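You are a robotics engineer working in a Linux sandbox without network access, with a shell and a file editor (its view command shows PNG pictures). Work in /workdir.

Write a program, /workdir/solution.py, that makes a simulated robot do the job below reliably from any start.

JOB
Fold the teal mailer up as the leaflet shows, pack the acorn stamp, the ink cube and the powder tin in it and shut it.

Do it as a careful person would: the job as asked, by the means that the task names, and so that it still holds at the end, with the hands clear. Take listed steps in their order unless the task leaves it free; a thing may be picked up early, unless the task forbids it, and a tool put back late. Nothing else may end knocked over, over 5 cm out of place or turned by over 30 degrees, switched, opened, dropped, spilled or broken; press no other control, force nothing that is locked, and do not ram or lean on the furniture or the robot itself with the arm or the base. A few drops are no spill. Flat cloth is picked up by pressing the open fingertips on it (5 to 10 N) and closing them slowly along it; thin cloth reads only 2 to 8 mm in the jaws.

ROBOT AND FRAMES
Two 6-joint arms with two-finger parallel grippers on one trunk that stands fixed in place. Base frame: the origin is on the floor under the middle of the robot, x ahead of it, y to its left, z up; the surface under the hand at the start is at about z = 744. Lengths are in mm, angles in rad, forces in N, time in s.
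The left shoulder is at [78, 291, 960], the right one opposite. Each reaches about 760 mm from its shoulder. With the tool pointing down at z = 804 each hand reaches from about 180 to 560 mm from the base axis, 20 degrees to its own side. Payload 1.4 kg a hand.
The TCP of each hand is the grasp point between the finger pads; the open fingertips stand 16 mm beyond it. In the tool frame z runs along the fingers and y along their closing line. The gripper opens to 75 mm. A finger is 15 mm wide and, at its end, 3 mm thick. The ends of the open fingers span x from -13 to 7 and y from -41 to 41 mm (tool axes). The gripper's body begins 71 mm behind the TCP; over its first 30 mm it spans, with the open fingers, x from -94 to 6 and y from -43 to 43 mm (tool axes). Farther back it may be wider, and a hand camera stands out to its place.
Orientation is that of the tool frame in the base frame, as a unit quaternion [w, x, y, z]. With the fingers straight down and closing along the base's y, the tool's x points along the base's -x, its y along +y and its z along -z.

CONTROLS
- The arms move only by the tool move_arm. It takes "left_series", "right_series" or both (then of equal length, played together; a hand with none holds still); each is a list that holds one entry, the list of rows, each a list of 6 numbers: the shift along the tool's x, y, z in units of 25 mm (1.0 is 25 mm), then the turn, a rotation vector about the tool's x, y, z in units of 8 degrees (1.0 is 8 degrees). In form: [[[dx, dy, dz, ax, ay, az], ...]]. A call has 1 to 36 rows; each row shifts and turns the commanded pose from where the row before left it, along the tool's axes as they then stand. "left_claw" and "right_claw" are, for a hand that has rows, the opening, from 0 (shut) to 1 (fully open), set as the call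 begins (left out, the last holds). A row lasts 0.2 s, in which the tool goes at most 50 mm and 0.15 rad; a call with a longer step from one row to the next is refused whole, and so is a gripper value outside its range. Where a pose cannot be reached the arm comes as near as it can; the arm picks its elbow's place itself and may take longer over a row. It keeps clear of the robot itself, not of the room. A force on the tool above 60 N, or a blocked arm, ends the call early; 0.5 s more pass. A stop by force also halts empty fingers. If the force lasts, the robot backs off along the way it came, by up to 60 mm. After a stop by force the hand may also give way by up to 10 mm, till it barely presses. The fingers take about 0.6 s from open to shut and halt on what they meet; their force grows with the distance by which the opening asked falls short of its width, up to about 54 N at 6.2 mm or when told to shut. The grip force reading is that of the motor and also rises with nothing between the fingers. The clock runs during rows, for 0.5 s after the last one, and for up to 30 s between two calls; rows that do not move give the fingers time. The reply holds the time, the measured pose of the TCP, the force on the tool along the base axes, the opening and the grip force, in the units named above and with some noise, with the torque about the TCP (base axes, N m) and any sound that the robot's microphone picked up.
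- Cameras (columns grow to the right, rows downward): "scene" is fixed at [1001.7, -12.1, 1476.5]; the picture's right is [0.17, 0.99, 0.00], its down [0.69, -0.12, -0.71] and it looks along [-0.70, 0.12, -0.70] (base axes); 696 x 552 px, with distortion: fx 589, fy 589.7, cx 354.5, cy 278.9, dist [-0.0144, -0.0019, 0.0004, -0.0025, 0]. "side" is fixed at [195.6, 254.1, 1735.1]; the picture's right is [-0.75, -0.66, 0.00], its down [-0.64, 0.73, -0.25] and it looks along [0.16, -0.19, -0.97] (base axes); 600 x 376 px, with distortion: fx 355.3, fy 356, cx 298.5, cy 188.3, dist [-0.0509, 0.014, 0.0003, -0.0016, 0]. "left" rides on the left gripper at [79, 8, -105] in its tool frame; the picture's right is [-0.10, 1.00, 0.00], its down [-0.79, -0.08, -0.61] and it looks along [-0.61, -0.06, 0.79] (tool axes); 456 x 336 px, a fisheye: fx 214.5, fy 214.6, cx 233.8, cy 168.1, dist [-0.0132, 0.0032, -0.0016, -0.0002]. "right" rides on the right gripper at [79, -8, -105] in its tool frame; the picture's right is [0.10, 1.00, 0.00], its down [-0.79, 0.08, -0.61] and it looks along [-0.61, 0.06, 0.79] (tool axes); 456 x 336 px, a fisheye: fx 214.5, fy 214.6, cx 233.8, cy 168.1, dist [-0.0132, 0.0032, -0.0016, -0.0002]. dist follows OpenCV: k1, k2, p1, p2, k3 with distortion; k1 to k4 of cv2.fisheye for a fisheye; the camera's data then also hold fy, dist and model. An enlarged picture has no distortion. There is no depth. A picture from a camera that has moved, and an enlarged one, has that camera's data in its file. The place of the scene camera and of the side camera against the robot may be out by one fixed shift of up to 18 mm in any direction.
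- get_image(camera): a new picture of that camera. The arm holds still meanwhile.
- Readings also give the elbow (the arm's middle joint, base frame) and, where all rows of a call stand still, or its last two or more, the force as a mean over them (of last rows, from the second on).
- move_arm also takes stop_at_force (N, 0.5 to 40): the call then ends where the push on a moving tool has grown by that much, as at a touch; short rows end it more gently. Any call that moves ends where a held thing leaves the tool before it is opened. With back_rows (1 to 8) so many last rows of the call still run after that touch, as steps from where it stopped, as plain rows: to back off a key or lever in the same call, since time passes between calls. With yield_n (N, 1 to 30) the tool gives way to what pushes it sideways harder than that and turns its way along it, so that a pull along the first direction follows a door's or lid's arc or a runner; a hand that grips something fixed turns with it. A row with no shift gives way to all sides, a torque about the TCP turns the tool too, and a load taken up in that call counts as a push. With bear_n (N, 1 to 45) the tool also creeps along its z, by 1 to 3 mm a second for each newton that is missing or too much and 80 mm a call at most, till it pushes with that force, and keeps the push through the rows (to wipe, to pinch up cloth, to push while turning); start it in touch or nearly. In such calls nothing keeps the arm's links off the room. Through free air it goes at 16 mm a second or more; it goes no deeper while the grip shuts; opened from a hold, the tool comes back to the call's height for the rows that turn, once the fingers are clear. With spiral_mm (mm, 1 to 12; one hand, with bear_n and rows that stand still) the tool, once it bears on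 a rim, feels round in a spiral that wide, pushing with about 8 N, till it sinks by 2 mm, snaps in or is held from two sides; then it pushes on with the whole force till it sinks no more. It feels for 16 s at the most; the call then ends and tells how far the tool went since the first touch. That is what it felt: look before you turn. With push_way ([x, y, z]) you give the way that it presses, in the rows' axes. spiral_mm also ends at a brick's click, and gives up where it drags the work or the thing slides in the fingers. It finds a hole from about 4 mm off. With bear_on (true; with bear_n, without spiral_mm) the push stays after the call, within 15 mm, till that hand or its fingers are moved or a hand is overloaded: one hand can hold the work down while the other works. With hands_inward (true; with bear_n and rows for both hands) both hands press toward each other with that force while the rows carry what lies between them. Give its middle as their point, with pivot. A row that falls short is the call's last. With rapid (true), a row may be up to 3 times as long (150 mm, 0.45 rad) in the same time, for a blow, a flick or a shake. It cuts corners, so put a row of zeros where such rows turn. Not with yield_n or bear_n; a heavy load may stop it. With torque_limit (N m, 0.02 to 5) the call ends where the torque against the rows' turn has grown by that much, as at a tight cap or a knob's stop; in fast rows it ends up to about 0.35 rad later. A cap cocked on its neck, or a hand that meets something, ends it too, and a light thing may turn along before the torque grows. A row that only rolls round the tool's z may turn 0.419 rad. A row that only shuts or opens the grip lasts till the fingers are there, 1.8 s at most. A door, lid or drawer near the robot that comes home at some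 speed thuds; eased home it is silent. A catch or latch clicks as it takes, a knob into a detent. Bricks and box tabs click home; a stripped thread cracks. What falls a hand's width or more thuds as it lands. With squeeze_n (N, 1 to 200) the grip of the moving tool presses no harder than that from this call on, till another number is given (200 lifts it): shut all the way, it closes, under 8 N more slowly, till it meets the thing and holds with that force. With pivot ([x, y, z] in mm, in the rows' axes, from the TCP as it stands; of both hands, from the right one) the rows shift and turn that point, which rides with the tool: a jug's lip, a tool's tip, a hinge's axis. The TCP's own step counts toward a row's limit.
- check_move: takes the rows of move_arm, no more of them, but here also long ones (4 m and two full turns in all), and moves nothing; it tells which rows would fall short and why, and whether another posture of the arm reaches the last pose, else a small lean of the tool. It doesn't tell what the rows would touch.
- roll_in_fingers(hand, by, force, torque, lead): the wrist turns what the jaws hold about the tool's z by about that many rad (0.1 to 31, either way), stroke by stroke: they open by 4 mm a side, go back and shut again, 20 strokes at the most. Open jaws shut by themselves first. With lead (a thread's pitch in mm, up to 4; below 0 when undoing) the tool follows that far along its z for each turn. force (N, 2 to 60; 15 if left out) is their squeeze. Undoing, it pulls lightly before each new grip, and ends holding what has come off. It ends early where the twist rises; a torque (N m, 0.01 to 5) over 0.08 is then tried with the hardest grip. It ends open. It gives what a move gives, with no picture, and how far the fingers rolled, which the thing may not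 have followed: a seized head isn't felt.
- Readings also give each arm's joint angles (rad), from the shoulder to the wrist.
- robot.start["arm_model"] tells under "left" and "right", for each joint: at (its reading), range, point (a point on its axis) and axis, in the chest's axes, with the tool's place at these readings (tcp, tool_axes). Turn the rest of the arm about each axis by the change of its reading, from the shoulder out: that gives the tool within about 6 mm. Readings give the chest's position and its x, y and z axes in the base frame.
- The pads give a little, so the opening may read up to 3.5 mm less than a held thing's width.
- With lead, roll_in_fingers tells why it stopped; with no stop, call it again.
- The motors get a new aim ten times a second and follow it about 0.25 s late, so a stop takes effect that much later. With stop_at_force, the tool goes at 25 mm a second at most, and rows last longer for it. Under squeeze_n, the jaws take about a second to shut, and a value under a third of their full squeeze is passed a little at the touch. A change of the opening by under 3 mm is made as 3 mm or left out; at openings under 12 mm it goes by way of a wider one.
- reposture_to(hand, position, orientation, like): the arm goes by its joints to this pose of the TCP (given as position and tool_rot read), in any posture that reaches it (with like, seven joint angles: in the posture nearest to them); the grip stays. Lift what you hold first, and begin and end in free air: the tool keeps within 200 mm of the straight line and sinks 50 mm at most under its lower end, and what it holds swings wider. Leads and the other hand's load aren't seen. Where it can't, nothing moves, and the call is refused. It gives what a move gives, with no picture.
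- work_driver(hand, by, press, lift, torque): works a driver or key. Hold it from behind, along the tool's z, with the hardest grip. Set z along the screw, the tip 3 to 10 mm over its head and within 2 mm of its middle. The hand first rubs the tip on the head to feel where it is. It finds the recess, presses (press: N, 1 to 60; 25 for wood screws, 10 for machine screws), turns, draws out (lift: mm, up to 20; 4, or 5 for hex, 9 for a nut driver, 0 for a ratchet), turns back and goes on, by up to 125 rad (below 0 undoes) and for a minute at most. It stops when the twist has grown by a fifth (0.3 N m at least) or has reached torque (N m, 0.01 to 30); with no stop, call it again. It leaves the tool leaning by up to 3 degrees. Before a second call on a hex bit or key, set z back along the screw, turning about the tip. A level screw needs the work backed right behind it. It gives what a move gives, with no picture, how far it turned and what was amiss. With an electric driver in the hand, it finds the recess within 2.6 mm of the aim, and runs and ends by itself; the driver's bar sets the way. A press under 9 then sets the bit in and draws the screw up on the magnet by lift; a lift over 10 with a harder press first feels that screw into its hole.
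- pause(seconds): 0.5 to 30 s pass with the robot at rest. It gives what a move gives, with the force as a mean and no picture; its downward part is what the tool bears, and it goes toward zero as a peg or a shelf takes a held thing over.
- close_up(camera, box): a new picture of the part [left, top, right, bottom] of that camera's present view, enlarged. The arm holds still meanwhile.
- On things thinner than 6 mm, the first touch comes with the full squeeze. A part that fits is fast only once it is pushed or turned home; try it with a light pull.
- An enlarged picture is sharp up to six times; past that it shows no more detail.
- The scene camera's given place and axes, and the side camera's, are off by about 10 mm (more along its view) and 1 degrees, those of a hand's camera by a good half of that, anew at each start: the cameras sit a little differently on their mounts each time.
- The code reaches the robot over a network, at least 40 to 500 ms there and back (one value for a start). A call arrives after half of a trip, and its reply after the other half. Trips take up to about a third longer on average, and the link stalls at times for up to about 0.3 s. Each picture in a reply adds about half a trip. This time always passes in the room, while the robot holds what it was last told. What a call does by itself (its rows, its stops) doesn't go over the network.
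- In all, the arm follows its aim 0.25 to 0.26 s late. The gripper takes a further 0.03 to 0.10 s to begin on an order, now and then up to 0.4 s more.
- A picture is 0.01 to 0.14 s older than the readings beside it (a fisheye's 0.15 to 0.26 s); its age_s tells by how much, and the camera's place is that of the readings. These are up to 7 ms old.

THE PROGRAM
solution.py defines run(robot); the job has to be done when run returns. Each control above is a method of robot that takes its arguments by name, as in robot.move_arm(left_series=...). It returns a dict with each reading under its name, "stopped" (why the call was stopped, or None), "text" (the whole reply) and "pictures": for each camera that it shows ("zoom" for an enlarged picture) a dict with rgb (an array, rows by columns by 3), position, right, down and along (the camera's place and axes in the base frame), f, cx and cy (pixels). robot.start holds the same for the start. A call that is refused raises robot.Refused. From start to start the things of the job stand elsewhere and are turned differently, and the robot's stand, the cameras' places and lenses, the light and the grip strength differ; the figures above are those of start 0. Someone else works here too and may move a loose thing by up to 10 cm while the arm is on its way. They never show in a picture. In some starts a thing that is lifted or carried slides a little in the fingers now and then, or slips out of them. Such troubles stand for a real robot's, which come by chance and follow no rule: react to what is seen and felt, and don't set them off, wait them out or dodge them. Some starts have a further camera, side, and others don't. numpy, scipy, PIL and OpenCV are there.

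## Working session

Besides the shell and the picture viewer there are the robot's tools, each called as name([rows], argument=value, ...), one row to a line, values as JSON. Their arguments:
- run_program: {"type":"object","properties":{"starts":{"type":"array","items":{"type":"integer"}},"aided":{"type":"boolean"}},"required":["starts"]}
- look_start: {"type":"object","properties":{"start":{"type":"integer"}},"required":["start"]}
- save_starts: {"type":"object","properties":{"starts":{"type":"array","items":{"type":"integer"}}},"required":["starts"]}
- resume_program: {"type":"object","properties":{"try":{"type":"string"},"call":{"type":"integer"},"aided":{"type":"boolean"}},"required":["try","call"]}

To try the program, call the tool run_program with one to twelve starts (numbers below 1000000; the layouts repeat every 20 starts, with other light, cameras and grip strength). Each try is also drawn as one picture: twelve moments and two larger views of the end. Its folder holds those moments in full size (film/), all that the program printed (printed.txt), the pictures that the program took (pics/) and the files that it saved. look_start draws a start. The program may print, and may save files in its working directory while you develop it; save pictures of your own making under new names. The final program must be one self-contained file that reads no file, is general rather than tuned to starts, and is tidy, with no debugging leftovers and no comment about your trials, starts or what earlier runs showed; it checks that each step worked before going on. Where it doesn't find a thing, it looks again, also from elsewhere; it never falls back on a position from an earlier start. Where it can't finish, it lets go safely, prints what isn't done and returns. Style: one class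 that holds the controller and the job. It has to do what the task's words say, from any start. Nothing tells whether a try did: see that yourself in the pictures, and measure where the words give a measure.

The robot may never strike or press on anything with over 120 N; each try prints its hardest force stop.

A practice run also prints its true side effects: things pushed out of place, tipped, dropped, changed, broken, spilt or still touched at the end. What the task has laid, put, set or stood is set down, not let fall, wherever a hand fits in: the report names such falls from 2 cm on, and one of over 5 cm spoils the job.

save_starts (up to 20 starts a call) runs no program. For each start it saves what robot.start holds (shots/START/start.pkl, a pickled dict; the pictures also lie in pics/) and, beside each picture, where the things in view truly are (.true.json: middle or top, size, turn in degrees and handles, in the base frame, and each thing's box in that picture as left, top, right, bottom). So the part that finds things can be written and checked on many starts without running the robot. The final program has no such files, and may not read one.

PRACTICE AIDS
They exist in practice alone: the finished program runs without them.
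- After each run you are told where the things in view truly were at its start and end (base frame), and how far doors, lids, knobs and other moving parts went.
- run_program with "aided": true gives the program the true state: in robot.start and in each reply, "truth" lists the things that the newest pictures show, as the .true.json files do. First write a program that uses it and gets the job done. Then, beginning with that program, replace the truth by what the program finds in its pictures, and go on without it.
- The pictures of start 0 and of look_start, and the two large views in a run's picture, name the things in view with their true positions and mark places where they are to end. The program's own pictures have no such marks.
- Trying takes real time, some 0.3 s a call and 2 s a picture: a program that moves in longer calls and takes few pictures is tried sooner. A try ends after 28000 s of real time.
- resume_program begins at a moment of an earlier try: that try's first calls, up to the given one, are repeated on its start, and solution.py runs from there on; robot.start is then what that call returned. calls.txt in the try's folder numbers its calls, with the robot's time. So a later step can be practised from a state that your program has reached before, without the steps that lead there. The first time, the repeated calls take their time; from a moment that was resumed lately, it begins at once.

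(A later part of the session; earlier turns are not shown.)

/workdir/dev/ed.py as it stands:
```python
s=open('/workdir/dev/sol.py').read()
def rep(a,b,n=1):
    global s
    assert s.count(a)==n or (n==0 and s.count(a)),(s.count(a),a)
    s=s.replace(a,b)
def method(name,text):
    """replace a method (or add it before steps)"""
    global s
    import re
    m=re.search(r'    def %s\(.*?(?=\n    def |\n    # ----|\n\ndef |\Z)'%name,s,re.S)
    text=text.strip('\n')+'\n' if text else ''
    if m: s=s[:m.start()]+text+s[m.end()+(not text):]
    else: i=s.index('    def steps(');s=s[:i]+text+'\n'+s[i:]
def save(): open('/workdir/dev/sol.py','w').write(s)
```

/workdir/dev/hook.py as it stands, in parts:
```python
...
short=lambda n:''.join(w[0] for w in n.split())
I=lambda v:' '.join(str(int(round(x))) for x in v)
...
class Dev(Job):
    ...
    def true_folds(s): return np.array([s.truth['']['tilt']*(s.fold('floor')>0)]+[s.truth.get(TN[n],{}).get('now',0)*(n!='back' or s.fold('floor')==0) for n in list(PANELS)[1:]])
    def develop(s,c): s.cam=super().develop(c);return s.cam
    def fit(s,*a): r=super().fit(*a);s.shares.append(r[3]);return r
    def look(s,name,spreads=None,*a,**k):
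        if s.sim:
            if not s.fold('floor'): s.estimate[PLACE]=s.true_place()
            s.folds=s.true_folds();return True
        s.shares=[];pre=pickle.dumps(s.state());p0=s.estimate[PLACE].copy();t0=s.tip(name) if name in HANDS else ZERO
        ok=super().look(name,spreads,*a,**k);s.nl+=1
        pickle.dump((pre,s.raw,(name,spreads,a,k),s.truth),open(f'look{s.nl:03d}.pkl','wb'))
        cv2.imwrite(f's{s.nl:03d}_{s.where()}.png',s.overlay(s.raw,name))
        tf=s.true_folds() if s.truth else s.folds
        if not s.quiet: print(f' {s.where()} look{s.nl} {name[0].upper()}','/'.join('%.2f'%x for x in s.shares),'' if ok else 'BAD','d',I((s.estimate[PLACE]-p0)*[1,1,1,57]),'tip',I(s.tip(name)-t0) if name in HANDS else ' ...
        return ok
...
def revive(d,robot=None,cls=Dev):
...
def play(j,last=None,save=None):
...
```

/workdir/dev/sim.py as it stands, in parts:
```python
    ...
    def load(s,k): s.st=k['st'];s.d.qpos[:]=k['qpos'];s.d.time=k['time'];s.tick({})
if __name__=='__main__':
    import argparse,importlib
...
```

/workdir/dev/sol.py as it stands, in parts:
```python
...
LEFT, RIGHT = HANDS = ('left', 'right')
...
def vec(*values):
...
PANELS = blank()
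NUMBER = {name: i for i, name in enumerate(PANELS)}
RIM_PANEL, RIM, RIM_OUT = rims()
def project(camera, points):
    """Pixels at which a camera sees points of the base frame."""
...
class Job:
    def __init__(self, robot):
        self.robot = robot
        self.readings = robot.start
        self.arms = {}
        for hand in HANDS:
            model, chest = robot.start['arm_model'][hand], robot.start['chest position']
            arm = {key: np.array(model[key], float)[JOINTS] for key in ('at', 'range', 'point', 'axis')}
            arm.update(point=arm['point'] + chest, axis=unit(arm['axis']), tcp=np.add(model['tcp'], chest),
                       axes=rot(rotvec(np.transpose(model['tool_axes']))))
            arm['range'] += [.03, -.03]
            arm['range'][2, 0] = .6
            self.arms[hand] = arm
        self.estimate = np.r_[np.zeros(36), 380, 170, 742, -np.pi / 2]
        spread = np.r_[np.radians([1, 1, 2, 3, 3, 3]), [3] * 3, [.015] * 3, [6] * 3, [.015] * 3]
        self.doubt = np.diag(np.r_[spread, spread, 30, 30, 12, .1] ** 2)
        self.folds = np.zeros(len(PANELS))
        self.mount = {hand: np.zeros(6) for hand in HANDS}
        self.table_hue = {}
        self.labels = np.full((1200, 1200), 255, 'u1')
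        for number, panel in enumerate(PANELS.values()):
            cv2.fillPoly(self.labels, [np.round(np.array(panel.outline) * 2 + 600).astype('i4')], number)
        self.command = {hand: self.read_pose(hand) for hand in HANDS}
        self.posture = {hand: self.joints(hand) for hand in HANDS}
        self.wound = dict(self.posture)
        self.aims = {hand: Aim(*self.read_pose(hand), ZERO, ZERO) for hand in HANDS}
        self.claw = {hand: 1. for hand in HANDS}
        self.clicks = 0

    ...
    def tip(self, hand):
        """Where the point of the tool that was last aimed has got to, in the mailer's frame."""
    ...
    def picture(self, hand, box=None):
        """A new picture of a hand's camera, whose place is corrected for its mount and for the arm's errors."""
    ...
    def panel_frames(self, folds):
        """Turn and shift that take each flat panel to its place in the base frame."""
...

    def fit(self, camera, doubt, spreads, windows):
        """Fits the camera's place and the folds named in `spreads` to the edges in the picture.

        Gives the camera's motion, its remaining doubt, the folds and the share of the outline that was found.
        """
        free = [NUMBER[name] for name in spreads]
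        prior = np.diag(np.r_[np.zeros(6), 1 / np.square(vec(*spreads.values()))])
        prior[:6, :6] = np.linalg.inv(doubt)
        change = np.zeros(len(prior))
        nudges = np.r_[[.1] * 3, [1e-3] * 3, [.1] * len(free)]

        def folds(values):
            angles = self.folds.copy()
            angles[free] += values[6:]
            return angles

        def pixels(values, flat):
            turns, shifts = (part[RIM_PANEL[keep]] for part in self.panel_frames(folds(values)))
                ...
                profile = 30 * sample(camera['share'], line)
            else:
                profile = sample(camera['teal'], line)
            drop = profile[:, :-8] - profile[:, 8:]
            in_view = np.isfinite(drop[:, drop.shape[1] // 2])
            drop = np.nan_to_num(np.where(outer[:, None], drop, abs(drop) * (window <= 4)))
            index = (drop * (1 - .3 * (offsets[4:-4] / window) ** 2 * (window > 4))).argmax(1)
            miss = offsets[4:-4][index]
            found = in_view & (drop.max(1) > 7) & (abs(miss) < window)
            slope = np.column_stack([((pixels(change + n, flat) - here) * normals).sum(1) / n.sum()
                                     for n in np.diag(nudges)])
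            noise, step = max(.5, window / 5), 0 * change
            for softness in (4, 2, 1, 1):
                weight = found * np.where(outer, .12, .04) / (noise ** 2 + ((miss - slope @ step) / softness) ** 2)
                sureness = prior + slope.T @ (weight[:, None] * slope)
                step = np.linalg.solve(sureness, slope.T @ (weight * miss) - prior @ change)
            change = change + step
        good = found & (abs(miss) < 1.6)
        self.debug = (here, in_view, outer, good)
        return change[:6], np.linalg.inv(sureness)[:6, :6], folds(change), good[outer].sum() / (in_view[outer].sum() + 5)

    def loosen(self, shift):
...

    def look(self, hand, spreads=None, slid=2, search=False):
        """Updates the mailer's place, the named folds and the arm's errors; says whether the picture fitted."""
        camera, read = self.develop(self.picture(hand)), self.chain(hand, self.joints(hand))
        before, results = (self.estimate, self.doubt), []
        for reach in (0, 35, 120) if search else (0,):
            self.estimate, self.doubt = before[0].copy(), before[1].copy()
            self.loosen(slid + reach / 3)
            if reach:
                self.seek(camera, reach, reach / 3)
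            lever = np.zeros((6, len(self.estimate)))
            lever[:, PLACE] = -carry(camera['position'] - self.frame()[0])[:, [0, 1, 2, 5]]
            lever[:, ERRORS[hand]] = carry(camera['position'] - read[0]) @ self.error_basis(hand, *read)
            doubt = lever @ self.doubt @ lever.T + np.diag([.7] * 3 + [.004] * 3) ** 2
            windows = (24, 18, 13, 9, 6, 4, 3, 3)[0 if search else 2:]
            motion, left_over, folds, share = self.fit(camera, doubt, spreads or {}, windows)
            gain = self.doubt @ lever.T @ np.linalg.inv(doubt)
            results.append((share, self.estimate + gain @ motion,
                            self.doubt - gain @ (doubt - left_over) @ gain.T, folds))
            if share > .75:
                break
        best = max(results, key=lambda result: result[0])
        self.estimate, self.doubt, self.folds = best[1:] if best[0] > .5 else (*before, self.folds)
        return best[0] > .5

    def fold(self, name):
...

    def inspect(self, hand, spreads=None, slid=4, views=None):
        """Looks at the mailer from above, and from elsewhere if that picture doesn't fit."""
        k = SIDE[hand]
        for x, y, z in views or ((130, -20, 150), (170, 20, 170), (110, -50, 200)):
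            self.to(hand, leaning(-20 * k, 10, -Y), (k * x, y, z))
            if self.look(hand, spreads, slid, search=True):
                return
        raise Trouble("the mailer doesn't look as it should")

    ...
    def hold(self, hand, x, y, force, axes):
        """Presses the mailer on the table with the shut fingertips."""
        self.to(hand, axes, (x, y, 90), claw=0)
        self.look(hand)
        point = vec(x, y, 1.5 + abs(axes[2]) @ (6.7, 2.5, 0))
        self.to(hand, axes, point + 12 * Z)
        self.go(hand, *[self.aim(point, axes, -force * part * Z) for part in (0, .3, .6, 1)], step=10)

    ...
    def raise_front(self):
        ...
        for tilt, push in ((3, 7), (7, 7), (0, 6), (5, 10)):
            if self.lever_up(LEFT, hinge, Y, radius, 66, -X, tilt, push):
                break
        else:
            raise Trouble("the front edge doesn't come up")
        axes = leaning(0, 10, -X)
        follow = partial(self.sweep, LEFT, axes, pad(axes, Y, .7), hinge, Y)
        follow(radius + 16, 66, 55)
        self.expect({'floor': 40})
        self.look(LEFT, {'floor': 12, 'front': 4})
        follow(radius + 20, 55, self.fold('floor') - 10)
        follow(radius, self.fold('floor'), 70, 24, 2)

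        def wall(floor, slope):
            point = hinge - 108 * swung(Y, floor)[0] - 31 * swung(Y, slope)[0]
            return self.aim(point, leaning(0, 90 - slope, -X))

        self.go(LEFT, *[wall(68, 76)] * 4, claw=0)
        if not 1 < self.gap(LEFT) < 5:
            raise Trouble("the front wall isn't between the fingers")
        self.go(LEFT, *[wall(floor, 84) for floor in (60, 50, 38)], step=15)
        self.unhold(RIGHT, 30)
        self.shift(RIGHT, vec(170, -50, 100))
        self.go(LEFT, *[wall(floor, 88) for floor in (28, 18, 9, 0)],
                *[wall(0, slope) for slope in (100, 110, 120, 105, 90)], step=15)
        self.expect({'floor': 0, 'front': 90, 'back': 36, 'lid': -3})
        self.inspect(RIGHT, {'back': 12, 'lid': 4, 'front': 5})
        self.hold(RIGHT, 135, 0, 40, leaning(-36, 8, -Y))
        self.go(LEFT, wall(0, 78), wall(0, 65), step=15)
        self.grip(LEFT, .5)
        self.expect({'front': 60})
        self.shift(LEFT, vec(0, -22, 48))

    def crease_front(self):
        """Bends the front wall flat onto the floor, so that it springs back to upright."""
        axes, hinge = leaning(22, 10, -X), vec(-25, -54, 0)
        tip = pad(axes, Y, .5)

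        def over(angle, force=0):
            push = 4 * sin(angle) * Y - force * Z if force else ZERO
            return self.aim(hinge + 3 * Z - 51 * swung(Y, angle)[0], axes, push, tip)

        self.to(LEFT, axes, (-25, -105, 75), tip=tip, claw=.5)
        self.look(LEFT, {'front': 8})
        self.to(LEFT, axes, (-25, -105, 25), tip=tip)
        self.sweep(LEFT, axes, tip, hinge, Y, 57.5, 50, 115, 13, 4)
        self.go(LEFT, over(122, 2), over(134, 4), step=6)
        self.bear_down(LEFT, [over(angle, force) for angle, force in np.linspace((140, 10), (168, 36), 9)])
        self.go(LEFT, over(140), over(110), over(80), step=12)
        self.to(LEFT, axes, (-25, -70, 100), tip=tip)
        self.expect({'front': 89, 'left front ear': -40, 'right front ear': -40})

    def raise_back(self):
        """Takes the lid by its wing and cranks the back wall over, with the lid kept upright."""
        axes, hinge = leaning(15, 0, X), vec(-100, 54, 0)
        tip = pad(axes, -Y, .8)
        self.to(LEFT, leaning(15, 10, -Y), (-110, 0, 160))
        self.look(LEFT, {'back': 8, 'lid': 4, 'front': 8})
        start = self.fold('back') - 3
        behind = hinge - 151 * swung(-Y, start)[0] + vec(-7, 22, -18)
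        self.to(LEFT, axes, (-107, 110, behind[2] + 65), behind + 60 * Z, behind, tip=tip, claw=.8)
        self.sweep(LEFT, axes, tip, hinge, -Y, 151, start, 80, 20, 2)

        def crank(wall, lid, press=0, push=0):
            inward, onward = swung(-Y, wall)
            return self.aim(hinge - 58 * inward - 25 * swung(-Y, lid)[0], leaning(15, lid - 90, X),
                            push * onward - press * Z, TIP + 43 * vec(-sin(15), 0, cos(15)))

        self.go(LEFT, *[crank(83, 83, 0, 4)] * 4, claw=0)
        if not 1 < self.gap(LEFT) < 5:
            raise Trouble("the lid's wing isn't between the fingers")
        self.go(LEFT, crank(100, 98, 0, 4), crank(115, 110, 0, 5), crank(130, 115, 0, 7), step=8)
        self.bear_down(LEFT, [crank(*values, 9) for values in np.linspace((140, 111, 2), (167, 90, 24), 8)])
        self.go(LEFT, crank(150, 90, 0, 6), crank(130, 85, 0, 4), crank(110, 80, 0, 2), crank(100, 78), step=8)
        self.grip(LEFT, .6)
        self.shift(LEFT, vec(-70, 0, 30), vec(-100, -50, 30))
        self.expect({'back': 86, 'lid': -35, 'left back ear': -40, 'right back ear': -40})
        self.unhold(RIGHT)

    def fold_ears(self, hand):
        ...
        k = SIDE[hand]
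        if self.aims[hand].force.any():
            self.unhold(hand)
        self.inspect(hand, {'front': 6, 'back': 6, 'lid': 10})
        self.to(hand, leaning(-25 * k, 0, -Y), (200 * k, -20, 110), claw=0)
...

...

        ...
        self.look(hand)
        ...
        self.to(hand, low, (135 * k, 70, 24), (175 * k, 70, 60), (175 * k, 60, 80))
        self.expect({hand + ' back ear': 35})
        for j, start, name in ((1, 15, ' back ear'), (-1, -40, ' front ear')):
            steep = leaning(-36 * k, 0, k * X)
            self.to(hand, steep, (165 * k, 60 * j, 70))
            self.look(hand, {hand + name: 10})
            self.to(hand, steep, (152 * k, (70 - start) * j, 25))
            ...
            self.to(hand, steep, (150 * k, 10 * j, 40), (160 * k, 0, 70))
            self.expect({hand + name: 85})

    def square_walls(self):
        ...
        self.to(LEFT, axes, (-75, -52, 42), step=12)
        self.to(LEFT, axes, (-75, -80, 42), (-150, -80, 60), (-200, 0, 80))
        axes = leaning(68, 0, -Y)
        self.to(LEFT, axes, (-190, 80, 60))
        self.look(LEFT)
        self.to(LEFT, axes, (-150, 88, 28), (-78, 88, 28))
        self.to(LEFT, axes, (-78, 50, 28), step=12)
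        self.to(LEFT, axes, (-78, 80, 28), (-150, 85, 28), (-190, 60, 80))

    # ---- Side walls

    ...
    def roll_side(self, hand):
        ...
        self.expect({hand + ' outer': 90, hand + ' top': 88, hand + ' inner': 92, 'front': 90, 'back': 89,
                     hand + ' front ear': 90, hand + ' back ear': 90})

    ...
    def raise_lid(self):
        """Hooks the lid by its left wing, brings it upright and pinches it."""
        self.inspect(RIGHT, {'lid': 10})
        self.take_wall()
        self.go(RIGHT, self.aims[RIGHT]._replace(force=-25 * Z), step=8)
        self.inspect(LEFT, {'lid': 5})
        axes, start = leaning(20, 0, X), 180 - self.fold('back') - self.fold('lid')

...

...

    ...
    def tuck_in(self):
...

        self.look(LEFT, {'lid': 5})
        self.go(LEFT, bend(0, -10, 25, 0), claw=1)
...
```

```bash
cd /workdir && cat runs/060*/out.txt | cut -c1-170
```

```text
resume (1, 0, '/workdir/runs/057_start34/ck_271_503.5.pkl')
== 15 fold the right wing, from call 271
 934#272 R 186 103 114 e 1 -1 1 F 1 2 0 g60 | 
 935 look36 R 0.70  d 1 0 0 0 tip 1 -2 0
 936#274 R 119 102 114 e 1 -2 1 F 0 2 0 g60 | 
 938#275 R 116 62 111 e 1 -14 -2 F 0 -1 -1 g60 L -71 47 120 e -3 -7 -4 F 0 0 26 g2 | rlw=15 X=360 Y=132 yaw=-87
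 938#276 R 110 51 112 e -1 -15 -1 F 2 7 -4 g60 L -71 47 120 e -3 -7 -4 F 0 -1 26 g2 | rlw=37
 938#277 R 99 43 112 e -1 -14 -1 F 2 4 -3 g60 L -71 47 120 e -3 -7 -4 F 0 -1 25 g2 | rlw=60
 938#278 R 86 40 113 e -2 -12 0 F 1 3 -3 g60 L -70 45 120 e -2 -9 -4 F -1 -1 25 g2 | rlw=85
 938#279 R 75 46 115 e -1 -7 2 F 3 -3 0 g60 L -70 45 120 e -2 -9 -4 F 0 1 24 g2 | rlw=107 X=362
 938#280 R 61 61 116 e -1 0 3 F 1 -2 1 g60 L -70 45 120 e -2 -9 -4 F 0 1 24 g2 | rlw=142 X=364 Y=130 yaw=-85
 938#281 R 56 72 116 e 2 7 3 F 4 -5 1 g45 L -70 46 120 e -2 -8 -4 F -2 4 25 g2 | rlw=172 X=366 yaw=-83
 941#282 R 56 51 112 e 2 -5 -1 F 0 1 -1 g22 | rlw=156
 941#283 R 56 50 112 e 2 -4 -1 F 0 1 -1 g6 | rlw=172
 941#284 R 56 49 112 e 2 -5 -1 F 1 1 -1 g6 | X=364
 944#285 R 57 45 105 e 3 -9 -8 F 4 -2 20 g6 L -67 51 125 e 1 -3 1 F -1 0 1 g2 | yaw=-85
 946#286 L -67 53 125 e 1 -1 1 F 0 -1 0 g37 | 
 947#287 L -174 54 142 e 1 0 2 F 0 -3 -1 g37 | 
   rfe=90 fw=91 row=90 rwt=89 riw=91 lfe=90 rbe=90 bw=91 low=90 lwt=88 lbe=90 liw=92 l=-2 rlw=172 X=364 Y=130 Z=737 yaw=-85
== 16 fold the left wing, from call 288
 957#289 L -185 79 115 e 0 0 -1 F 0 1 1 g0 | 
 958 look37 L 0.68  d -3 1 0 0 tip 2 3 0
 959#291 L -120 79 115 e 1 0 -1 F -1 4 0 g0 | 
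 960#292 L -67 17 122 e 10 -2 6 F -3 -1 -2 g0 | llw=137 X=354 yaw=-82
 963#293 L -64 3 112 e 12 -1 8 F -1 0 0 g0 R 57 29 104 e 3 -10 -7 F 3 0 15 g6 | l=11 llw=135 X=356 yaw=-84
 963#294 L -64 -8 98 e 12 -3 5 F -1 2 -2 g0 R 55 18 101 e 1 -10 -6 F 1 2 7 g6 | l=25 Y=132
 963#295 L -63 -15 85 e 13 -4 5 F -3 0 2 g0 R 55 10 95 e 1 -9 -5 F 1 -1 11 g6 | l=37 X=358
 965#296 L -130 5 95 e 0 0 0 F 2 -2 1 g0 | llw=87
 966#297 L -139 -5 200 e 1 0 0 F -1 -1 -2 g0 | 
   rfe=90 fw=90 row=90 rwt=89 riw=91 lfe=90 rbe=90 bw=91 low=90 lwt=88 lbe=90 liw=92 l=37 llw=87 rlw=172 X=358 Y=133 Z=737 yaw=-85
== 17 tuck the flap in, from call 298
 979 look38 L 0.46 BAD d 0 0 0 0 tip 0 0 0 l=38(37)
 980#300 L -25 -16 188 e 0 0 0 F -2 -4 -1 g75 | 
 983#301 L -26 -45 162 e -1 -2 -2 F 0 4 4 g74 R 60 20 96 e 6 1 -4 F -1 -2 0 g6 | l=39 tf=21 X=368 Y=131 yaw=-87
 983#302 L -26 -49 149 e -1 1 0 F 1 2 6 g75 R 59 19 96 e 5 0 -5 F 1 -1 2 g6 | tf=40
 983#303 L -27 -46 131 e -2 3 0 F -1 -2 6 g75 R 58 18 95 e 4 -1 -5 F 0 -1 4 g6 | tf=65
 983#304 L -26 -36 116 e -1 6 0 F 0 -4 4 g75 R 58 18 95 e 4 0 -5 F -1 -1 4 g6 | tf=92
 985#305 L -25 -8 108 e 0 -1 -1 F 0 1 5 g60 | tf=98 X=372
 985#306 L -26 -6 108 e -1 1 -1 F 0 1 2 g52 | tf=107 X=370
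 986#307 R 58 20 99 e 4 0 -3 F 3 -3 0 g6 | tf=109
 987#308 R 57 19 99 e 3 -1 -3 F 0 -1 -1 g23 | rlw=157
 988#309 R 135 19 102 e 0 -1 0 F -1 1 -2 g23 | rlw=103
 989#310 R 195 34 110 e 0 -2 0 F -1 0 -3 g23 | 
  STOP 311 stopped in row 1 (left hand): the held thing left the tool; the comman
 990#312 L -25 -10 104 e 0 0 -2 F -1 -2 4 g41 | l=49 tf=106 X=373
 992#313 L -26 -20 93 e -1 -4 -4 F 1 2 1 g41 | l=58 tf=103 X=369
 992#314 L -26 -23 87 e -1 -2 -1 F -2 -4 16 g41 | l=60 Y=133
 992#315 L -22 -17 83 e 3 7 7 F 0 -4 16 g41 | tf=105 X=377 Y=131
 992#316 L -24 -24 69 e 1 3 2 F 0 0 7 g40 | l=72 tf=103 Y=134 yaw=-85
   rfe=90 fw=90 row=90 rwt=89 riw=91 lfe=90 rbe=90 bw=91 low=90 lwt=88 lbe=90 liw=92 l=72 llw=88 rlw=103 tf=102 X=376 Y=134 Z=737 yaw=-85
== 18 press the lid shut, from call 317
 996#318 R 60 -20 111 e 0 0 1 F 1 -3 1 g0 | 
 997#319 R 60 -20 91 e 0 0 1 F 1 0 1 g0 | 
 998#320 L -24 -23 70 e 1 5 4 F -1 1 8 g46 | 
 999#321 L -25 -36 79 e 0 -3 -2 F 2 1 -1 g46 | X=373
 1000#322 L -157 -55 148 e -2 -2 -2 F 1 1 0 g46 | 
 1001#323 R 66 -28 56 e 6 -3 -8 F 2 -1 12 g0 | l=91 tf=88
 1002#324 R 60 -24 64 e 0 1 0 F -1 1 0 g0 | 
 1002#325 R 61 -25 103 e 1 0 -1 F 0 -1 -2 g0 | 
 1003#326 R -2 -41 95 e -2 -1 0 F 5 -3 -1 g0 | 
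 1004#327 R 6 -46 56 e 6 -4 -5 F 1 -2 17 g0 | 
 1005#328 R 1 -42 60 e 1 0 -1 F 3 -2 -1 g0 | 
 1005#329 R 1 -40 144 e 1 2 -2 F -1 1 -2 g0 | 
   rfe=90 fw=89 row=90 rwt=89 riw=91 lfe=90 rbe=90 bw=91 low=90 lwt=88 lbe=90 liw=92 l=91 llw=89 rlw=103 tf=88 X=373 Y=135 Z=737 yaw=-84
OK to 18 call 330 clock 596.4
```

```bash
cd /workdir
cat dev/t_off.py; ls runs/05[5-7]*/look* runs/060*/look* | wc -l; grep -h look runs/055*/out.txt runs/056*/out.txt | cut -c1-120
```

```text
import pickle,glob,time
from sol import *
from a_cal import truepose
np.set_printoptions(precision=1,suppress=True,linewidth=200)
import sys,sol
if sys.argv[1:]: sol.FINGER[:2]=eval(sys.argv[1])
class Rb:
    def get_image(s,camera,box=None): return dict(pictures={camera:s.c,'zoom':s.c})
    close_up=get_image
for f in sorted(glob.glob('/workdir/runs/051*/cal.pkl')):
    D,st=pickle.load(open(f,'rb'));r=Rb();r.start=st;j=Job(r);print(f);t0=time.time()
    r.c=st['pictures']['scene'];c=j.develop(j.picture('scene'));j.seek(c,200,180);j.seek(c,15,5);print(j.estimate[PLACE],j.table_hue,time.time()-t0)
    j.seen=lambda c,s,n:print('%.2f/%d'%(s,n),end=' ')
    for hand in HANDS:
        E=[d for d in D if d[0]==hand and d[1] is not None];E[:2]=E[1],E[0];Zs=[]
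        for h,r.c,j.readings,cmd in E:
            if 'model' not in r.c: j.find_mount(h);print(h,j.mount[h]*[1,1,1,57,57,57]);continue
            if not j.look(h,slid=1,search=True): print('X',end=' ')
            p,R=j.pose(h);z=min((p+R@[x,y,16])[2] for x in(-7,6.7) for y in(-2.5,2.5))-j.estimate[44]
            if z<15: Zs.append(z)
        C,Q=truepose(j.readings['truth']);print('\n  ',j.frame()[0]-C,'touch',np.array(Zs),'tool',j.estimate[ERRORS[h]][6:9])
    print(time.time()-t0)
23
 720 look17 L 0.95  d 0 0 0 0 tip 0 0 0 f=57(57)
 734 look18 L 0.91  d 3 -1 0 -2 tip -1 -6 0 b=35(33) l=-2(1) f=96(92)
 761 look19 R 0.88  d 0 1 0 2 tip 0 -4 0 f=95(92) b=89(88) l=-27(-28)
 763 look20 L 0.67  d 0 0 0 0 tip 1 0 0
 775 look21 R 0.77  d 0 0 0 0 tip 1 0 0
 783 look22 R 0.74  d -2 0 0 0 tip 0 2 0 rbe=35(38)
 783 look23 R 0.42 BAD d 0 0 0 0 tip 0 0 0 rfe=-40(-31)
 761 look24 L 0.86  d -5 1 0 1 tip 1 6 0 f=94(81) b=78(78) l=-28(-28)
 763 look25 R 0.69  d 3 0 0 -1 tip -1 -4 0
 775 look26 L 0.74  d 0 -1 0 0 tip 0 1 -3
 783 look27 L 0.68  d 0 1 0 0 tip 1 -1 0 lbe=40(41)
 783 look28 L 0.43 BAD d 0 0 0 0 tip 0 0 0 lfe=-40(-31)
 798 look29 L 0.36 BAD d 0 0 0 0 tip 0 0 0
 636 look30 L 0.53  d -3 -1 0 1 tip -1 9 0
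 812 look31 L 0.36 BAD d 0 0 0 0 tip 0 0 0
 636 look32 R 0.73  d 0 0 0 1 tip 0 -3 0
```

```bash
cd /workdir/dev && cat > relook.py <<'E'
"""relook.py [-t] [-d] RUN:ids ...   replay saved looks offline; -t true folds as prior; draws v/a.png"""
from hook import *
def load(f):
    pre,raw,args,truth=pickle.load(open(f,'rb'));j=revive(pickle.loads(pre));j.truth=truth
    class R: get_image=staticmethod(lambda **k:dict(pictures={args[0]:raw}))
    j.robot=R;j.shares=[];return j,raw,args
def draw(j,raw,name,tag):
    im=(255*(cv2.resize(raw['rgb'][...,::-1],None,fx=1.5,fy=1.5,interpolation=cv2.INTER_CUBIC)/255)**.7).astype('u1')
    for p,v,o,g in zip(*j.debug):
        if v: cv2.circle(im,tuple(np.clip(p*1.5+.75,-9,9999).astype(int).tolist()),2 if o else 1,[[(255,0,255),(0,255,255)],[(0,0,255),(0,255,0)]][int(o)][int(g)],-1)
    cv2.putText(im,tag,(3,16),0,.6,(0,0,255),2);return im
def sheet(ims,cols=3,f='a'):
    cols=min(cols,len(ims))
    while len(ims)%cols: ims.append(0*ims[0])
    cv2.imwrite(f'/workdir/v/{f}.png',np.vstack([np.hstack(ims[i:i+cols]) for i in range(0,len(ims),cols)]))
def files(args):
    for a in args:
        if a[0]=='-': continue
        run,_,ids=a.partition(':')
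        for f in sorted(glob.glob(f'/workdir/runs/{run}*/look*.pkl')):
            if not ids or int(f[-7:-4]) in eval(f'np.r_[{ids.replace("-",":1+")}]'): yield f
if __name__=='__main__':
    ims=[]
    for f in files(sys.argv[1:]):
        j,raw,(name,spreads,a,k)=load(f);tf=j.true_folds() if j.truth else j.folds
        if '-t' in sys.argv: j.folds=tf.copy()
        t0=time.time();p0=j.tip(name);ok=Job.look(j,name,spreads,*a,**k)
        print(f[14:-4],name[0],np.round(j.shares,2).tolist(),ok,I(j.tip(name)-p0),*[f'{short(n)}={j.fold(n):.0f}({tf[i]:.0f})' for n,i in NUMBER.items() if abs(j.fold(n)-tf[i])>2.5],'%.1fs'%(time.time()-t0))
        ims.append(draw(j,raw,name,f[-7:-4]))
    sheet(ims[:9])
E
OMP_NUM_THREADS=1 python relook.py -t 055 056 057 060;  OMP_NUM_THREADS=1 python relook.py -t 055:23,24,29 056:31 057:33,34 >/dev/null
```

```text
055_start34/look017 l [0.96] True 0 0 0 0.0s
055_start34/look018 l [0.95] True -1 -6 0 0.0s
055_start34/look019 r [0.96] True 1 -4 0 f=95(92) 0.1s
055_start34/look020 l [0.91] True 0 3 0 0.0s
055_start34/look021 r [0.93] True 0 0 0 0.0s
055_start34/look022 r [0.88] True 0 2 0 rbe=42(38) 0.0s
055_start34/look023 r [0.9] True 1 0 0 0.0s
055_start34/look024 l [0.92] True 1 7 0 0.1s
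055_start34/look025 r [0.92] True 0 -3 0 0.0s
055_start34/look026 l [0.87] True 0 1 -4 0.0s
055_start34/look027 l [0.83] True 1 0 0 lbe=44(41) 0.0s
055_start34/look028 l [0.89] True 2 0 1 0.0s
055_start34/look029 l [0.84] True -1 0 -2 0.0s
055_start34/look030 l [0.81] True 0 9 0 0.0s
056_start34/look031 l [0.87] True -1 -1 0 0.0s
056_start34/look032 r [0.8] True 0 -2 0 0.0s
057_start34/look033 r [0.86] True 2 3 0 0.1s
057_start34/look034 r [0.63] True -2 0 0 0.0s
057_start34/look035 l [0.85] True -1 2 0 0.1s
057_start34/look036 r [0.9] True 1 -2 0 0.0s
060_start34/look036 r [0.77] True 1 -2 0 0.0s
060_start34/look037 l [0.74] True 1 5 0 0.0s
060_start34/look038 l [0.93] True 2 4 0 0.0s
```

View /workdir/v/a.png

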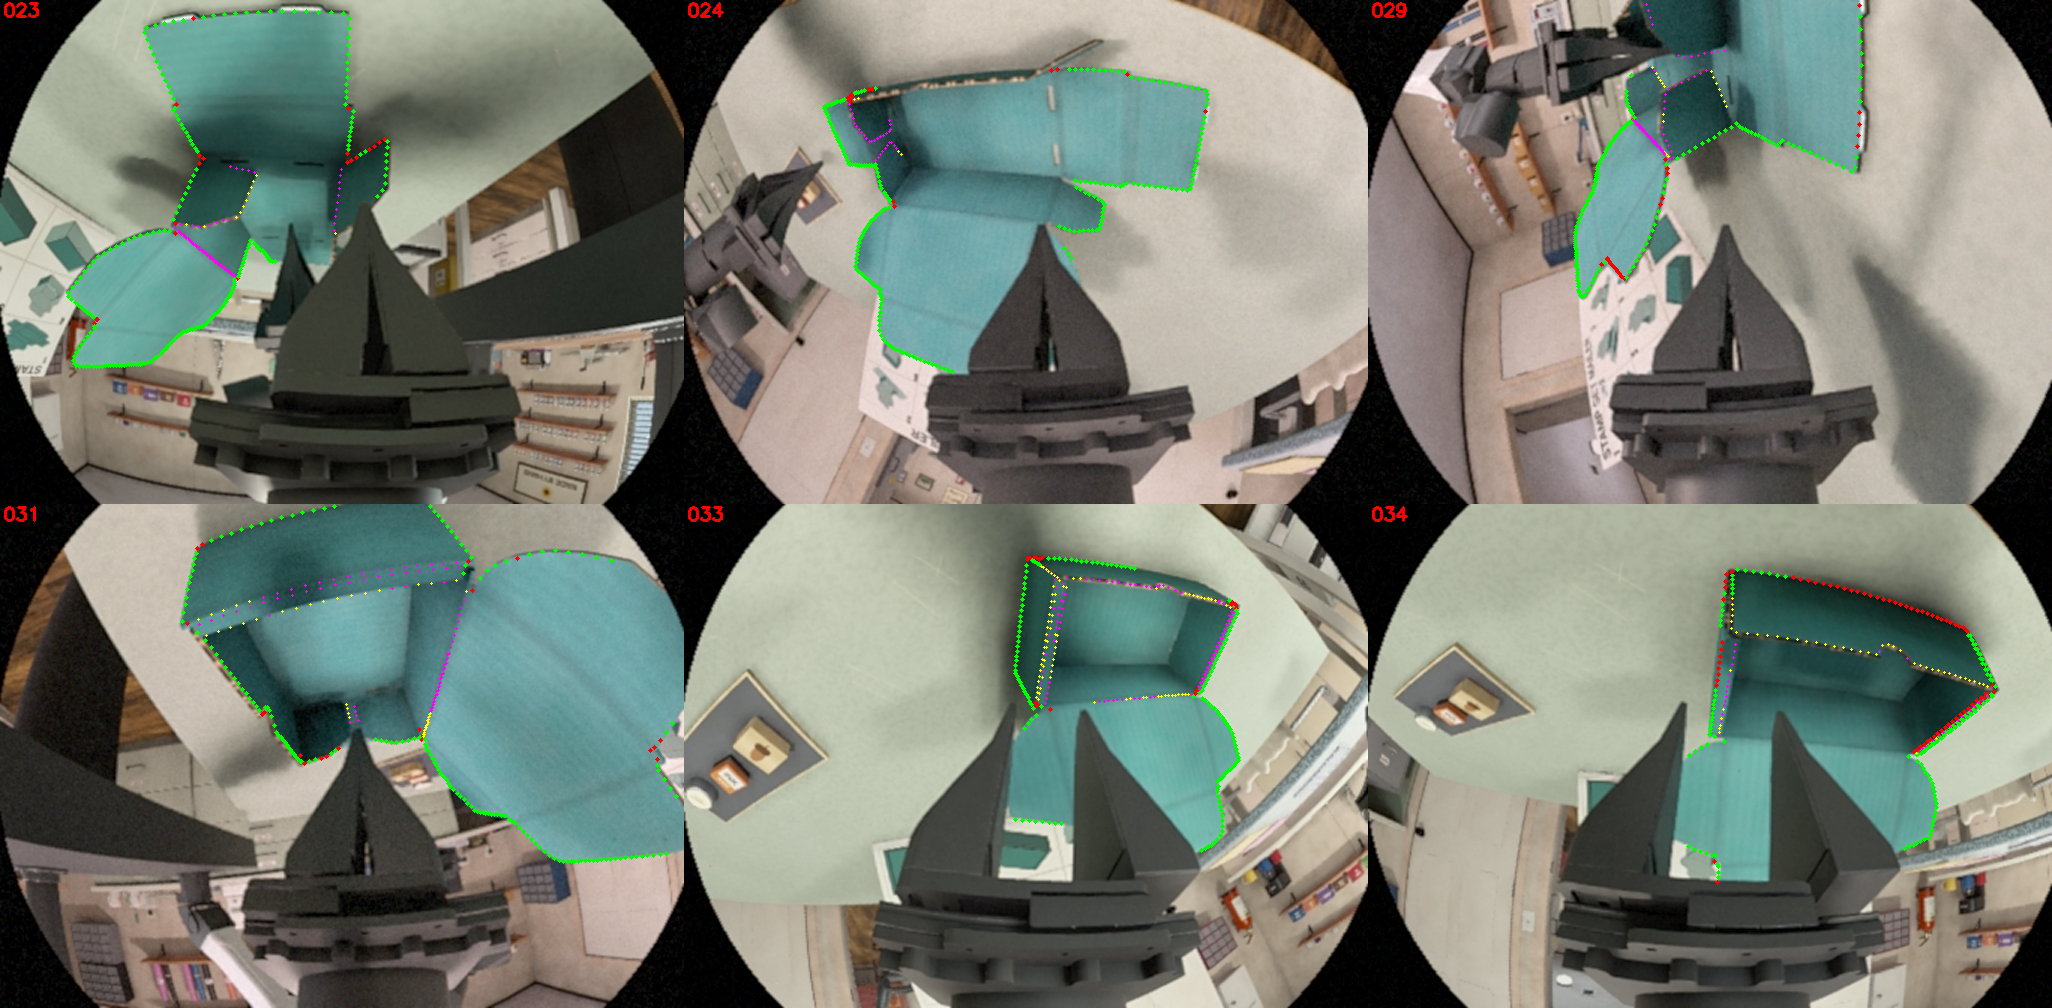

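```bash
cd /workdir/dev && cp sol.py sol_60.py && python - <<'E'
from ed import *
rep("""        self.folds = np.zeros(len(PANELS))
""","""        self.folds, self.play = np.zeros(len(PANELS)), np.zeros(len(PANELS))
""")
rep('''    def fit(self, camera, doubt, spreads, windows):
        """Fits the camera's place and the folds named in `spreads` to the edges in the picture.

        Gives the camera's motion, its remaining doubt, the folds and the share of the outline that was found.
        """
        free = [NUMBER[name] for name in spreads]
        prior = np.diag(np.r_[np.zeros(6), 1 / np.square(vec(*spreads.values()))])
        prior[:6, :6] = np.linalg.inv(doubt)
        change = np.zeros(len(prior))
''','''    def overlap(self, camera, folds):
        """By how many pixels teal outweighs other colours within the mailer's silhouette."""
        turns, shifts = (part[RIM_PANEL] for part in self.panel_frames(folds))
        pixels = np.round(16 * project(camera, np.einsum('nij,nj->ni', turns, RIM) + shifts)).astype('i4')
        inside = np.zeros(camera['share'].shape, 'u1')
        for number in NUMBER.values():
            cv2.fillPoly(inside, [pixels[RIM_PANEL == number]], 1, shift=4)
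        return np.nansum(camera['share'][inside > 0])

    def settle(self, camera):
        """The folds, within their play, whose silhouette matches the picture best."""
        def merit(folds):
            return self.overlap(camera, folds) - 40 * np.square((folds - self.folds) / (self.play + 1e-6)).sum()

        folds, moves = self.folds, np.diag(self.play)[self.play > 2]
        if self.play[NUMBER['back']] and self.play[NUMBER['lid']]:
            moves = [*moves, 4. * np.array([(name == 'back') - 1.3 * (name == 'lid') for name in PANELS])]
        for span in (3, 1.5, .7):
            for move in moves:
                folds = max((folds + move * part for part in np.linspace(-span, span, 7)), key=merit)
        return folds

    def fit(self, camera, doubt, start, windows):
        """Fits the camera's place and the folds that have play to the edges in the picture.

        Gives the camera's motion, its remaining doubt, the folds, their play and the share of the outline found.
        """
        free = np.flatnonzero(self.play)
        prior = np.diag(np.r_[np.zeros(6), self.play[free] ** -2])
        prior[:6, :6] = np.linalg.inv(doubt)
        change = np.r_[np.zeros(6), (start - self.folds)[free]]
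''')
rep("(drop.max(1) > 7)","(drop.max(1) > (7 if window > 4 else 4.5))")
rep('''        return change[:6], np.linalg.inv(sureness)[:6, :6], folds(change), good[outer].sum() / (in_view[outer].sum() + 5)
''','''        left_over, play = np.linalg.inv(sureness), 0 * self.play
        play[free] = np.minimum(self.play[free], np.hypot(np.sqrt(left_over.diagonal()[6:]), 3))
        return change[:6], left_over[:6, :6], folds(change), play, good[outer].sum() / (in_view[outer].sum() + 5)
''')
rep('''    def look(self, hand, spreads=None, slid=2, search=False):
        """Updates the mailer's place, the named folds and''','''    def look(self, hand, slid=2, search=False):
        """Updates the mailer's place, its folds and''')
rep("motion, left_over, folds, share = self.fit(camera, doubt, spreads or {}, windows)","motion, left_over, folds, play, share = self.fit(camera, doubt, self.settle(camera), windows)")
rep("@ gain.T, folds))","@ gain.T, folds, play))")
rep("self.estimate, self.doubt, self.folds = best[1:] if best[0] > .5 else (*before, self.folds)","self.estimate, self.doubt, self.folds, self.play = best[1:] if best[0] > .5 else (*before, self.folds, self.play)")
method('expect','''
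    def expect(self, angles, play=6):
        """Notes at what angles these folds should now stand, give or take `play`."""
        for name, angle in angles.items():
            self.folds[NUMBER[name]], self.play[NUMBER[name]] = angle, play
''')
rep("def inspect(self, hand, spreads=None, slid=4, views=None):","def inspect(self, hand, slid=4, views=None):")
rep("self.look(hand, spreads, slid, search=True)","self.look(hand, slid, search=True)")
rep("""        self.expect({'floor': 40})
        self.look(LEFT, {'floor': 12, 'front': 4})""","""        self.expect({'floor': 34}, 10)
        self.expect({'front': 0}, 4)
        self.look(LEFT)""")
rep("""        self.expect({'floor': 0, 'front': 90, 'back': 36, 'lid': -3})
        self.inspect(RIGHT, {'back': 12, 'lid': 4, 'front': 5})""","""        self.expect({'floor': 0}, 0)
        self.expect({'front': 90, 'back': 34, 'lid': 0})
        self.inspect(RIGHT)""")
rep("self.look(LEFT, {'front': 8})","self.look(LEFT)")
rep("self.look(LEFT, {'back': 8, 'lid': 4, 'front': 8})","self.look(LEFT)")
rep("{'front': 89, 'left front ear': -40, 'right front ear': -40}","{'front': 91, 'left front ear': -31, 'right front ear': -31}")
rep("{'back': 86, 'lid': -35, 'left back ear': -40, 'right back ear': -40}","{'back': 88, 'lid': -30, 'left back ear': -31, 'right back ear': -31}")
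rep("self.inspect(hand, {'front': 6, 'back': 6, 'lid': 10})","self.inspect(hand)")
rep("self.look(hand, {hand + name: 10})","self.look(hand)")
rep("((1, 15, ' back ear'), (-1, -40, ' front ear'))","((1, 15, 'back'), (-1, -40, 'front'))")
rep("self.expect({hand + name: 85})","self.expect({f'{hand} {name} ear': 85, name: 80})")
rep("self.expect({hand + ' back ear': 35})","self.expect({hand + ' back ear': 40, 'back': 86})")
rep("""(-150, -80, 60), (-200, 0, 80))
""","""(-150, -80, 60), (-200, 0, 80))
        self.expect({'front': 89})
""")
rep("""(-150, 85, 28), (-190, 60, 80))
""","""(-150, 85, 28), (-190, 60, 80))
        self.expect({'back': 88})
""")
rep("""hand + ' front ear': 90, hand + ' back ear': 90})""","""hand + ' front ear': 90, hand + ' back ear': 90}, 0)""")
rep("self.inspect(RIGHT, {'lid': 10})","self.inspect(RIGHT)")
rep("self.inspect(LEFT, {'lid': 5})","self.inspect(LEFT)")
rep("self.look(LEFT, {'lid': 5})","self.look(LEFT)")
save()
s=open('hook.py').read()
s=s.replace("s.shares.append(r[3])","s.shares.append(r[4])").replace("def look(s,name,spreads=None,*a,**k)","def look(s,name,*a,**k)").replace("super().look(name,spreads,*a,**k)","super().look(name,*a,**k)").replace("(name,spreads,a,k)","(name,None,a,k)").replace("for n in spreads or {}])","for n in PANELS if abs(s.fold(n)-tf[NUMBER[n]])>3.5 or not s.truth and s.play[NUMBER[n]]])")
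open('hook.py','w').write(s)
s=open('relook.py').read()
s=s.replace("ok=Job.look(j,name,spreads,*a,**k)","ok=Job.look(j,name,*a,**k)").replace("        t0=time","""        if '-r' in sys.argv:
            lock=[n for n in PANELS if any(tf[NUMBER[h+' top']]>80 and (n in('front','back') or h in n and 'wing' not in n) for h in HANDS)]
            j.play=np.array([6.*(abs(tf[i])>3 and n not in lock) for n,i in NUMBER.items()]);j.folds=tf+np.random.randn(len(tf))*j.play*1.3
        t0=time""")
open('relook.py','w').write(s)
E
OMP_NUM_THREADS=1 python relook.py -r 055 056 057 060; OMP_NUM_THREADS=1 python relook.py -r 055 056 057 060
```

```text
055_start34/look017 l [0.95] True 0 1 0 0.1s
055_start34/look018 l [0.95] True -1 -6 0 lfe=-35(-31) 0.1s
055_start34/look019 r [0.91] True 0 -5 0 lfe=-33(-31) lbe=-26(-30) rfe=-11(-31) 0.1s
055_start34/look020 l [0.91] True 0 2 0 0.1s
055_start34/look021 r [0.93] True 0 1 -1 f=96(92) lfe=-20(-31) lbe=-47(-30) rfe=-38(-31) 0.1s
055_start34/look022 r [0.88] True 0 2 0 l=-37(-28) lbe=-36(-30) rbe=43(38) 0.1s
055_start34/look023 r [0.89] True 1 0 0 f=105(92) lfe=-37(-31) rfe=-39(-31) rbe=90(84) 0.1s
055_start34/look024 l [0.96] True 1 7 0 f=73(81) lfe=-22(-31) rfe=96(88) 0.1s
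055_start34/look025 r [0.93] True 0 -3 0 lfe=-26(-31) lbe=-36(-30) rfe=92(88) rbe=80(84) 0.1s
055_start34/look026 l [0.8] True 0 1 -3 lfe=-35(-31) rfe=80(88) 0.1s
055_start34/look027 l [0.85] True 1 0 0 lbe=46(41) rbe=79(84) 0.1s
055_start34/look028 l [0.91] True 2 0 1 lbe=87(82) rfe=79(88) rbe=88(84) 0.1s
055_start34/look029 l [0.79] True -1 0 -2 f=107(92) lbe=76(82) rbe=90(84) 0.1s
055_start34/look030 l [0.82] True -1 9 0 f=80(92) lfe=83(89) lbe=67(82) rfe=95(88) rbe=80(84) 0.1s
056_start34/look031 l [0.87] True -1 -1 0 rfe=80(87) rbe=89(84) 0.1s
056_start34/look032 r [0.81] True 0 -2 0 l=-22(-30) rbe=87(84) 0.1s
057_start34/look033 r [0.88] True 2 3 0 0.1s
057_start34/look034 r [0.7] True -2 0 0 0.1s
057_start34/look035 l [0.9] True -1 2 0 0.1s
057_start34/look036 r [0.9] True 1 -2 0 0.0s
060_start34/look036 r [0.89] True 1 -2 0 0.0s
060_start34/look037 l [0.78] True 2 4 0 rw=179(172) 0.1s
060_start34/look038 l [0.93] True 2 4 0 lw=113(87) rw=179(172) 0.1s
055_start34/look017 l [0.95] True 0 1 0 0.1s
055_start34/look018 l [0.95] True -1 -6 0 f=95(92) rfe=-35(-31) 0.1s
055_start34/look019 r [0.97] True 0 -4 0 l=-25(-28) lbe=-26(-30) rfe=-46(-31) 0.1s
055_start34/look020 l [0.94] True 1 2 0 rfe=-18(-31) 0.1s
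055_start34/look021 r [0.94] True 0 1 -1 f=102(92) lfe=-45(-31) lbe=-47(-30) rfe=-23(-31) 0.1s
055_start34/look022 r [0.93] True 0 2 0 b=96(88) l=-22(-28) 0.1s
055_start34/look023 r [0.93] True 1 0 0 lfe=-14(-31) lbe=-18(-30) rbe=87(84) 0.1s
055_start34/look024 l [0.96] True 1 7 0 f=74(81) lfe=-27(-31) rbe=88(84) 0.1s
055_start34/look025 r [0.92] True -1 -4 0 lfe=-21(-31) lbe=-42(-30) rfe=97(88) rbe=67(84) 0.1s
055_start34/look026 l [0.78] True 0 1 -3 f=74(81) rfe=75(88) 0.1s
055_start34/look027 l [0.89] True 1 0 0 b=81(79) l=-33(-28) rfe=90(88) rbe=79(84) 0.1s
055_start34/look028 l [0.91] True 2 0 1 lbe=86(82) rfe=94(88) rbe=95(84) 0.1s
055_start34/look029 l [0.83] True -1 -1 -1 f=96(92) b=75(73) l=-31(-29) lfe=84(89) lbe=85(82) rbe=89(84) 0.1s
055_start34/look030 l [0.88] True 0 9 0 f=80(92) lbe=72(82) rbe=78(84) 0.1s
056_start34/look031 l [0.86] True -1 -2 0 rfe=80(87) 0.1s
056_start34/look032 r [0.86] True 0 -2 0 rbe=75(84) 0.1s
057_start34/look033 r [0.88] True 2 3 0 0.1s
057_start34/look034 r [0.72] True -2 0 0 0.1s
057_start34/look035 l [0.91] True -1 2 0 0.1s
057_start34/look036 r [0.9] True 1 -2 0 0.0s
060_start34/look036 r [0.89] True 1 -2 0 0.0s
060_start34/look037 l [0.78] True 2 4 0 rw=179(172) 0.1s
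060_start34/look038 l [0.93] True 2 4 0 lw=96(87) rw=169(172) 0.1s
```

```bash
cd /workdir/dev && cat top.py; cat ../shots/0/pics/*scene*.true.json | python -c "
import json,sys
d=json.load(sys.stdin)
print(type(d), len(d))
for t in (d if isinstance(d,list) else d['things']): print({k:v for k,v in t.items() if k in('name','centre','size','yaw')})" | head -20
```

```text
from lib import *
import json,glob
ims=[];S=.4
for s in range(20):
    st=pickle.load(open(f'/workdir/shots/{s}/start.pkl','rb'))
    al={}
    for f in glob.glob(f'/workdir/shots/{s}/pics/*.true.json'):
        for x in json.load(open(f))['things']: al[x['name']]=x
    z=al['teal mailer']['centre'][2]
    Y,X=np.meshgrid(np.arange(600,-500,-1/S),np.arange(950,0,-1/S))
    P=np.stack([X,Y,0*X+z],-1).reshape(-1,3);o=None
    for n in('side','scene'):
        c=st['pictures'][n];uv=project(c,P).reshape(*X.shape,2).astype('f4')
        w=cv2.remap(c['rgb'][:,:,::-1],uv[...,0],uv[...,1],cv2.INTER_LINEAR)
        if o is None:o=w
        else: o=np.where((w.sum(2)>o.sum(2)*1.6)[...,None],w,o)
    px=lambda x,y:(int((600-y)*S),int((950-x)*S))
    for y in(300,-300): cv2.circle(o,px(60,y),int(480*S),(0,0,255),1)
    cv2.putText(o,str(s),(5,25),0,.9,(0,255,255),2);ims.append(o)
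cv2.imwrite('/workdir/v/a.png',np.vstack([np.hstack(ims[i*5:i*5+5]) for i in range(4)]))
<class 'dict'> 2
{'name': 'teal mailer', 'centre': [340.0, 232.0, 746.0], 'size': [191.0, 108.0, 3.0], 'yaw': -64.0}
{'name': 'acorn stamp', 'centre': [431.0, -208.0, 763.0], 'size': [50.0, 38.0, 20.0], 'yaw': -124.0}
{'name': 'teal mailer inside', 'size': [147.0, 81.0], 'yaw': -64.0}
{'name': 'ink cube', 'centre': [370.0, -162.0, 761.0], 'size': [34.0, 34.0, 18.0], 'yaw': -138.0}
{'name': 'powder tin', 'centre': [315.0, -108.0, 761.0], 'size': [43.0, 43.0, 17.0], 'yaw': -120.0}
{'name': 'teal mailer front wall', 'centre': [265.0, 196.0, 746.0]}
{'name': 'teal mailer right front ear', 'centre': [317.0, 92.0, 746.0]}
{'name': 'teal mailer right outer wall', 'centre': [395.0, 120.0, 746.0]}
{'name': 'teal mailer right wall top', 'centre': [409.0, 91.0, 746.0]}
{'name': 'teal mailer left front ear', 'centre': [215.0, 301.0, 746.0]}
{'name': 'teal mailer right inner wall', 'centre': [423.0, 63.0, 746.0]}
{'name': 'teal mailer back wall', 'centre': [414.0, 269.0, 746.0]}
{'name': 'teal mailer right back ear', 'centre': [464.0, 164.0, 746.0]}
{'name': 'teal mailer left outer wall', 'centre': [285.0, 345.0, 746.0]}
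{'name': 'stamp set parts board', 'centre': [372.0, -159.0, 748.0], 'size': [115.0, 238.0, 8.0], 'yaw': -130.0}
{'name': 'teal mailer left wall top', 'centre': [270.0, 374.0, 746.0]}
```

```bash
cd /workdir/dev && python top.py
```

```text
(no output)
```

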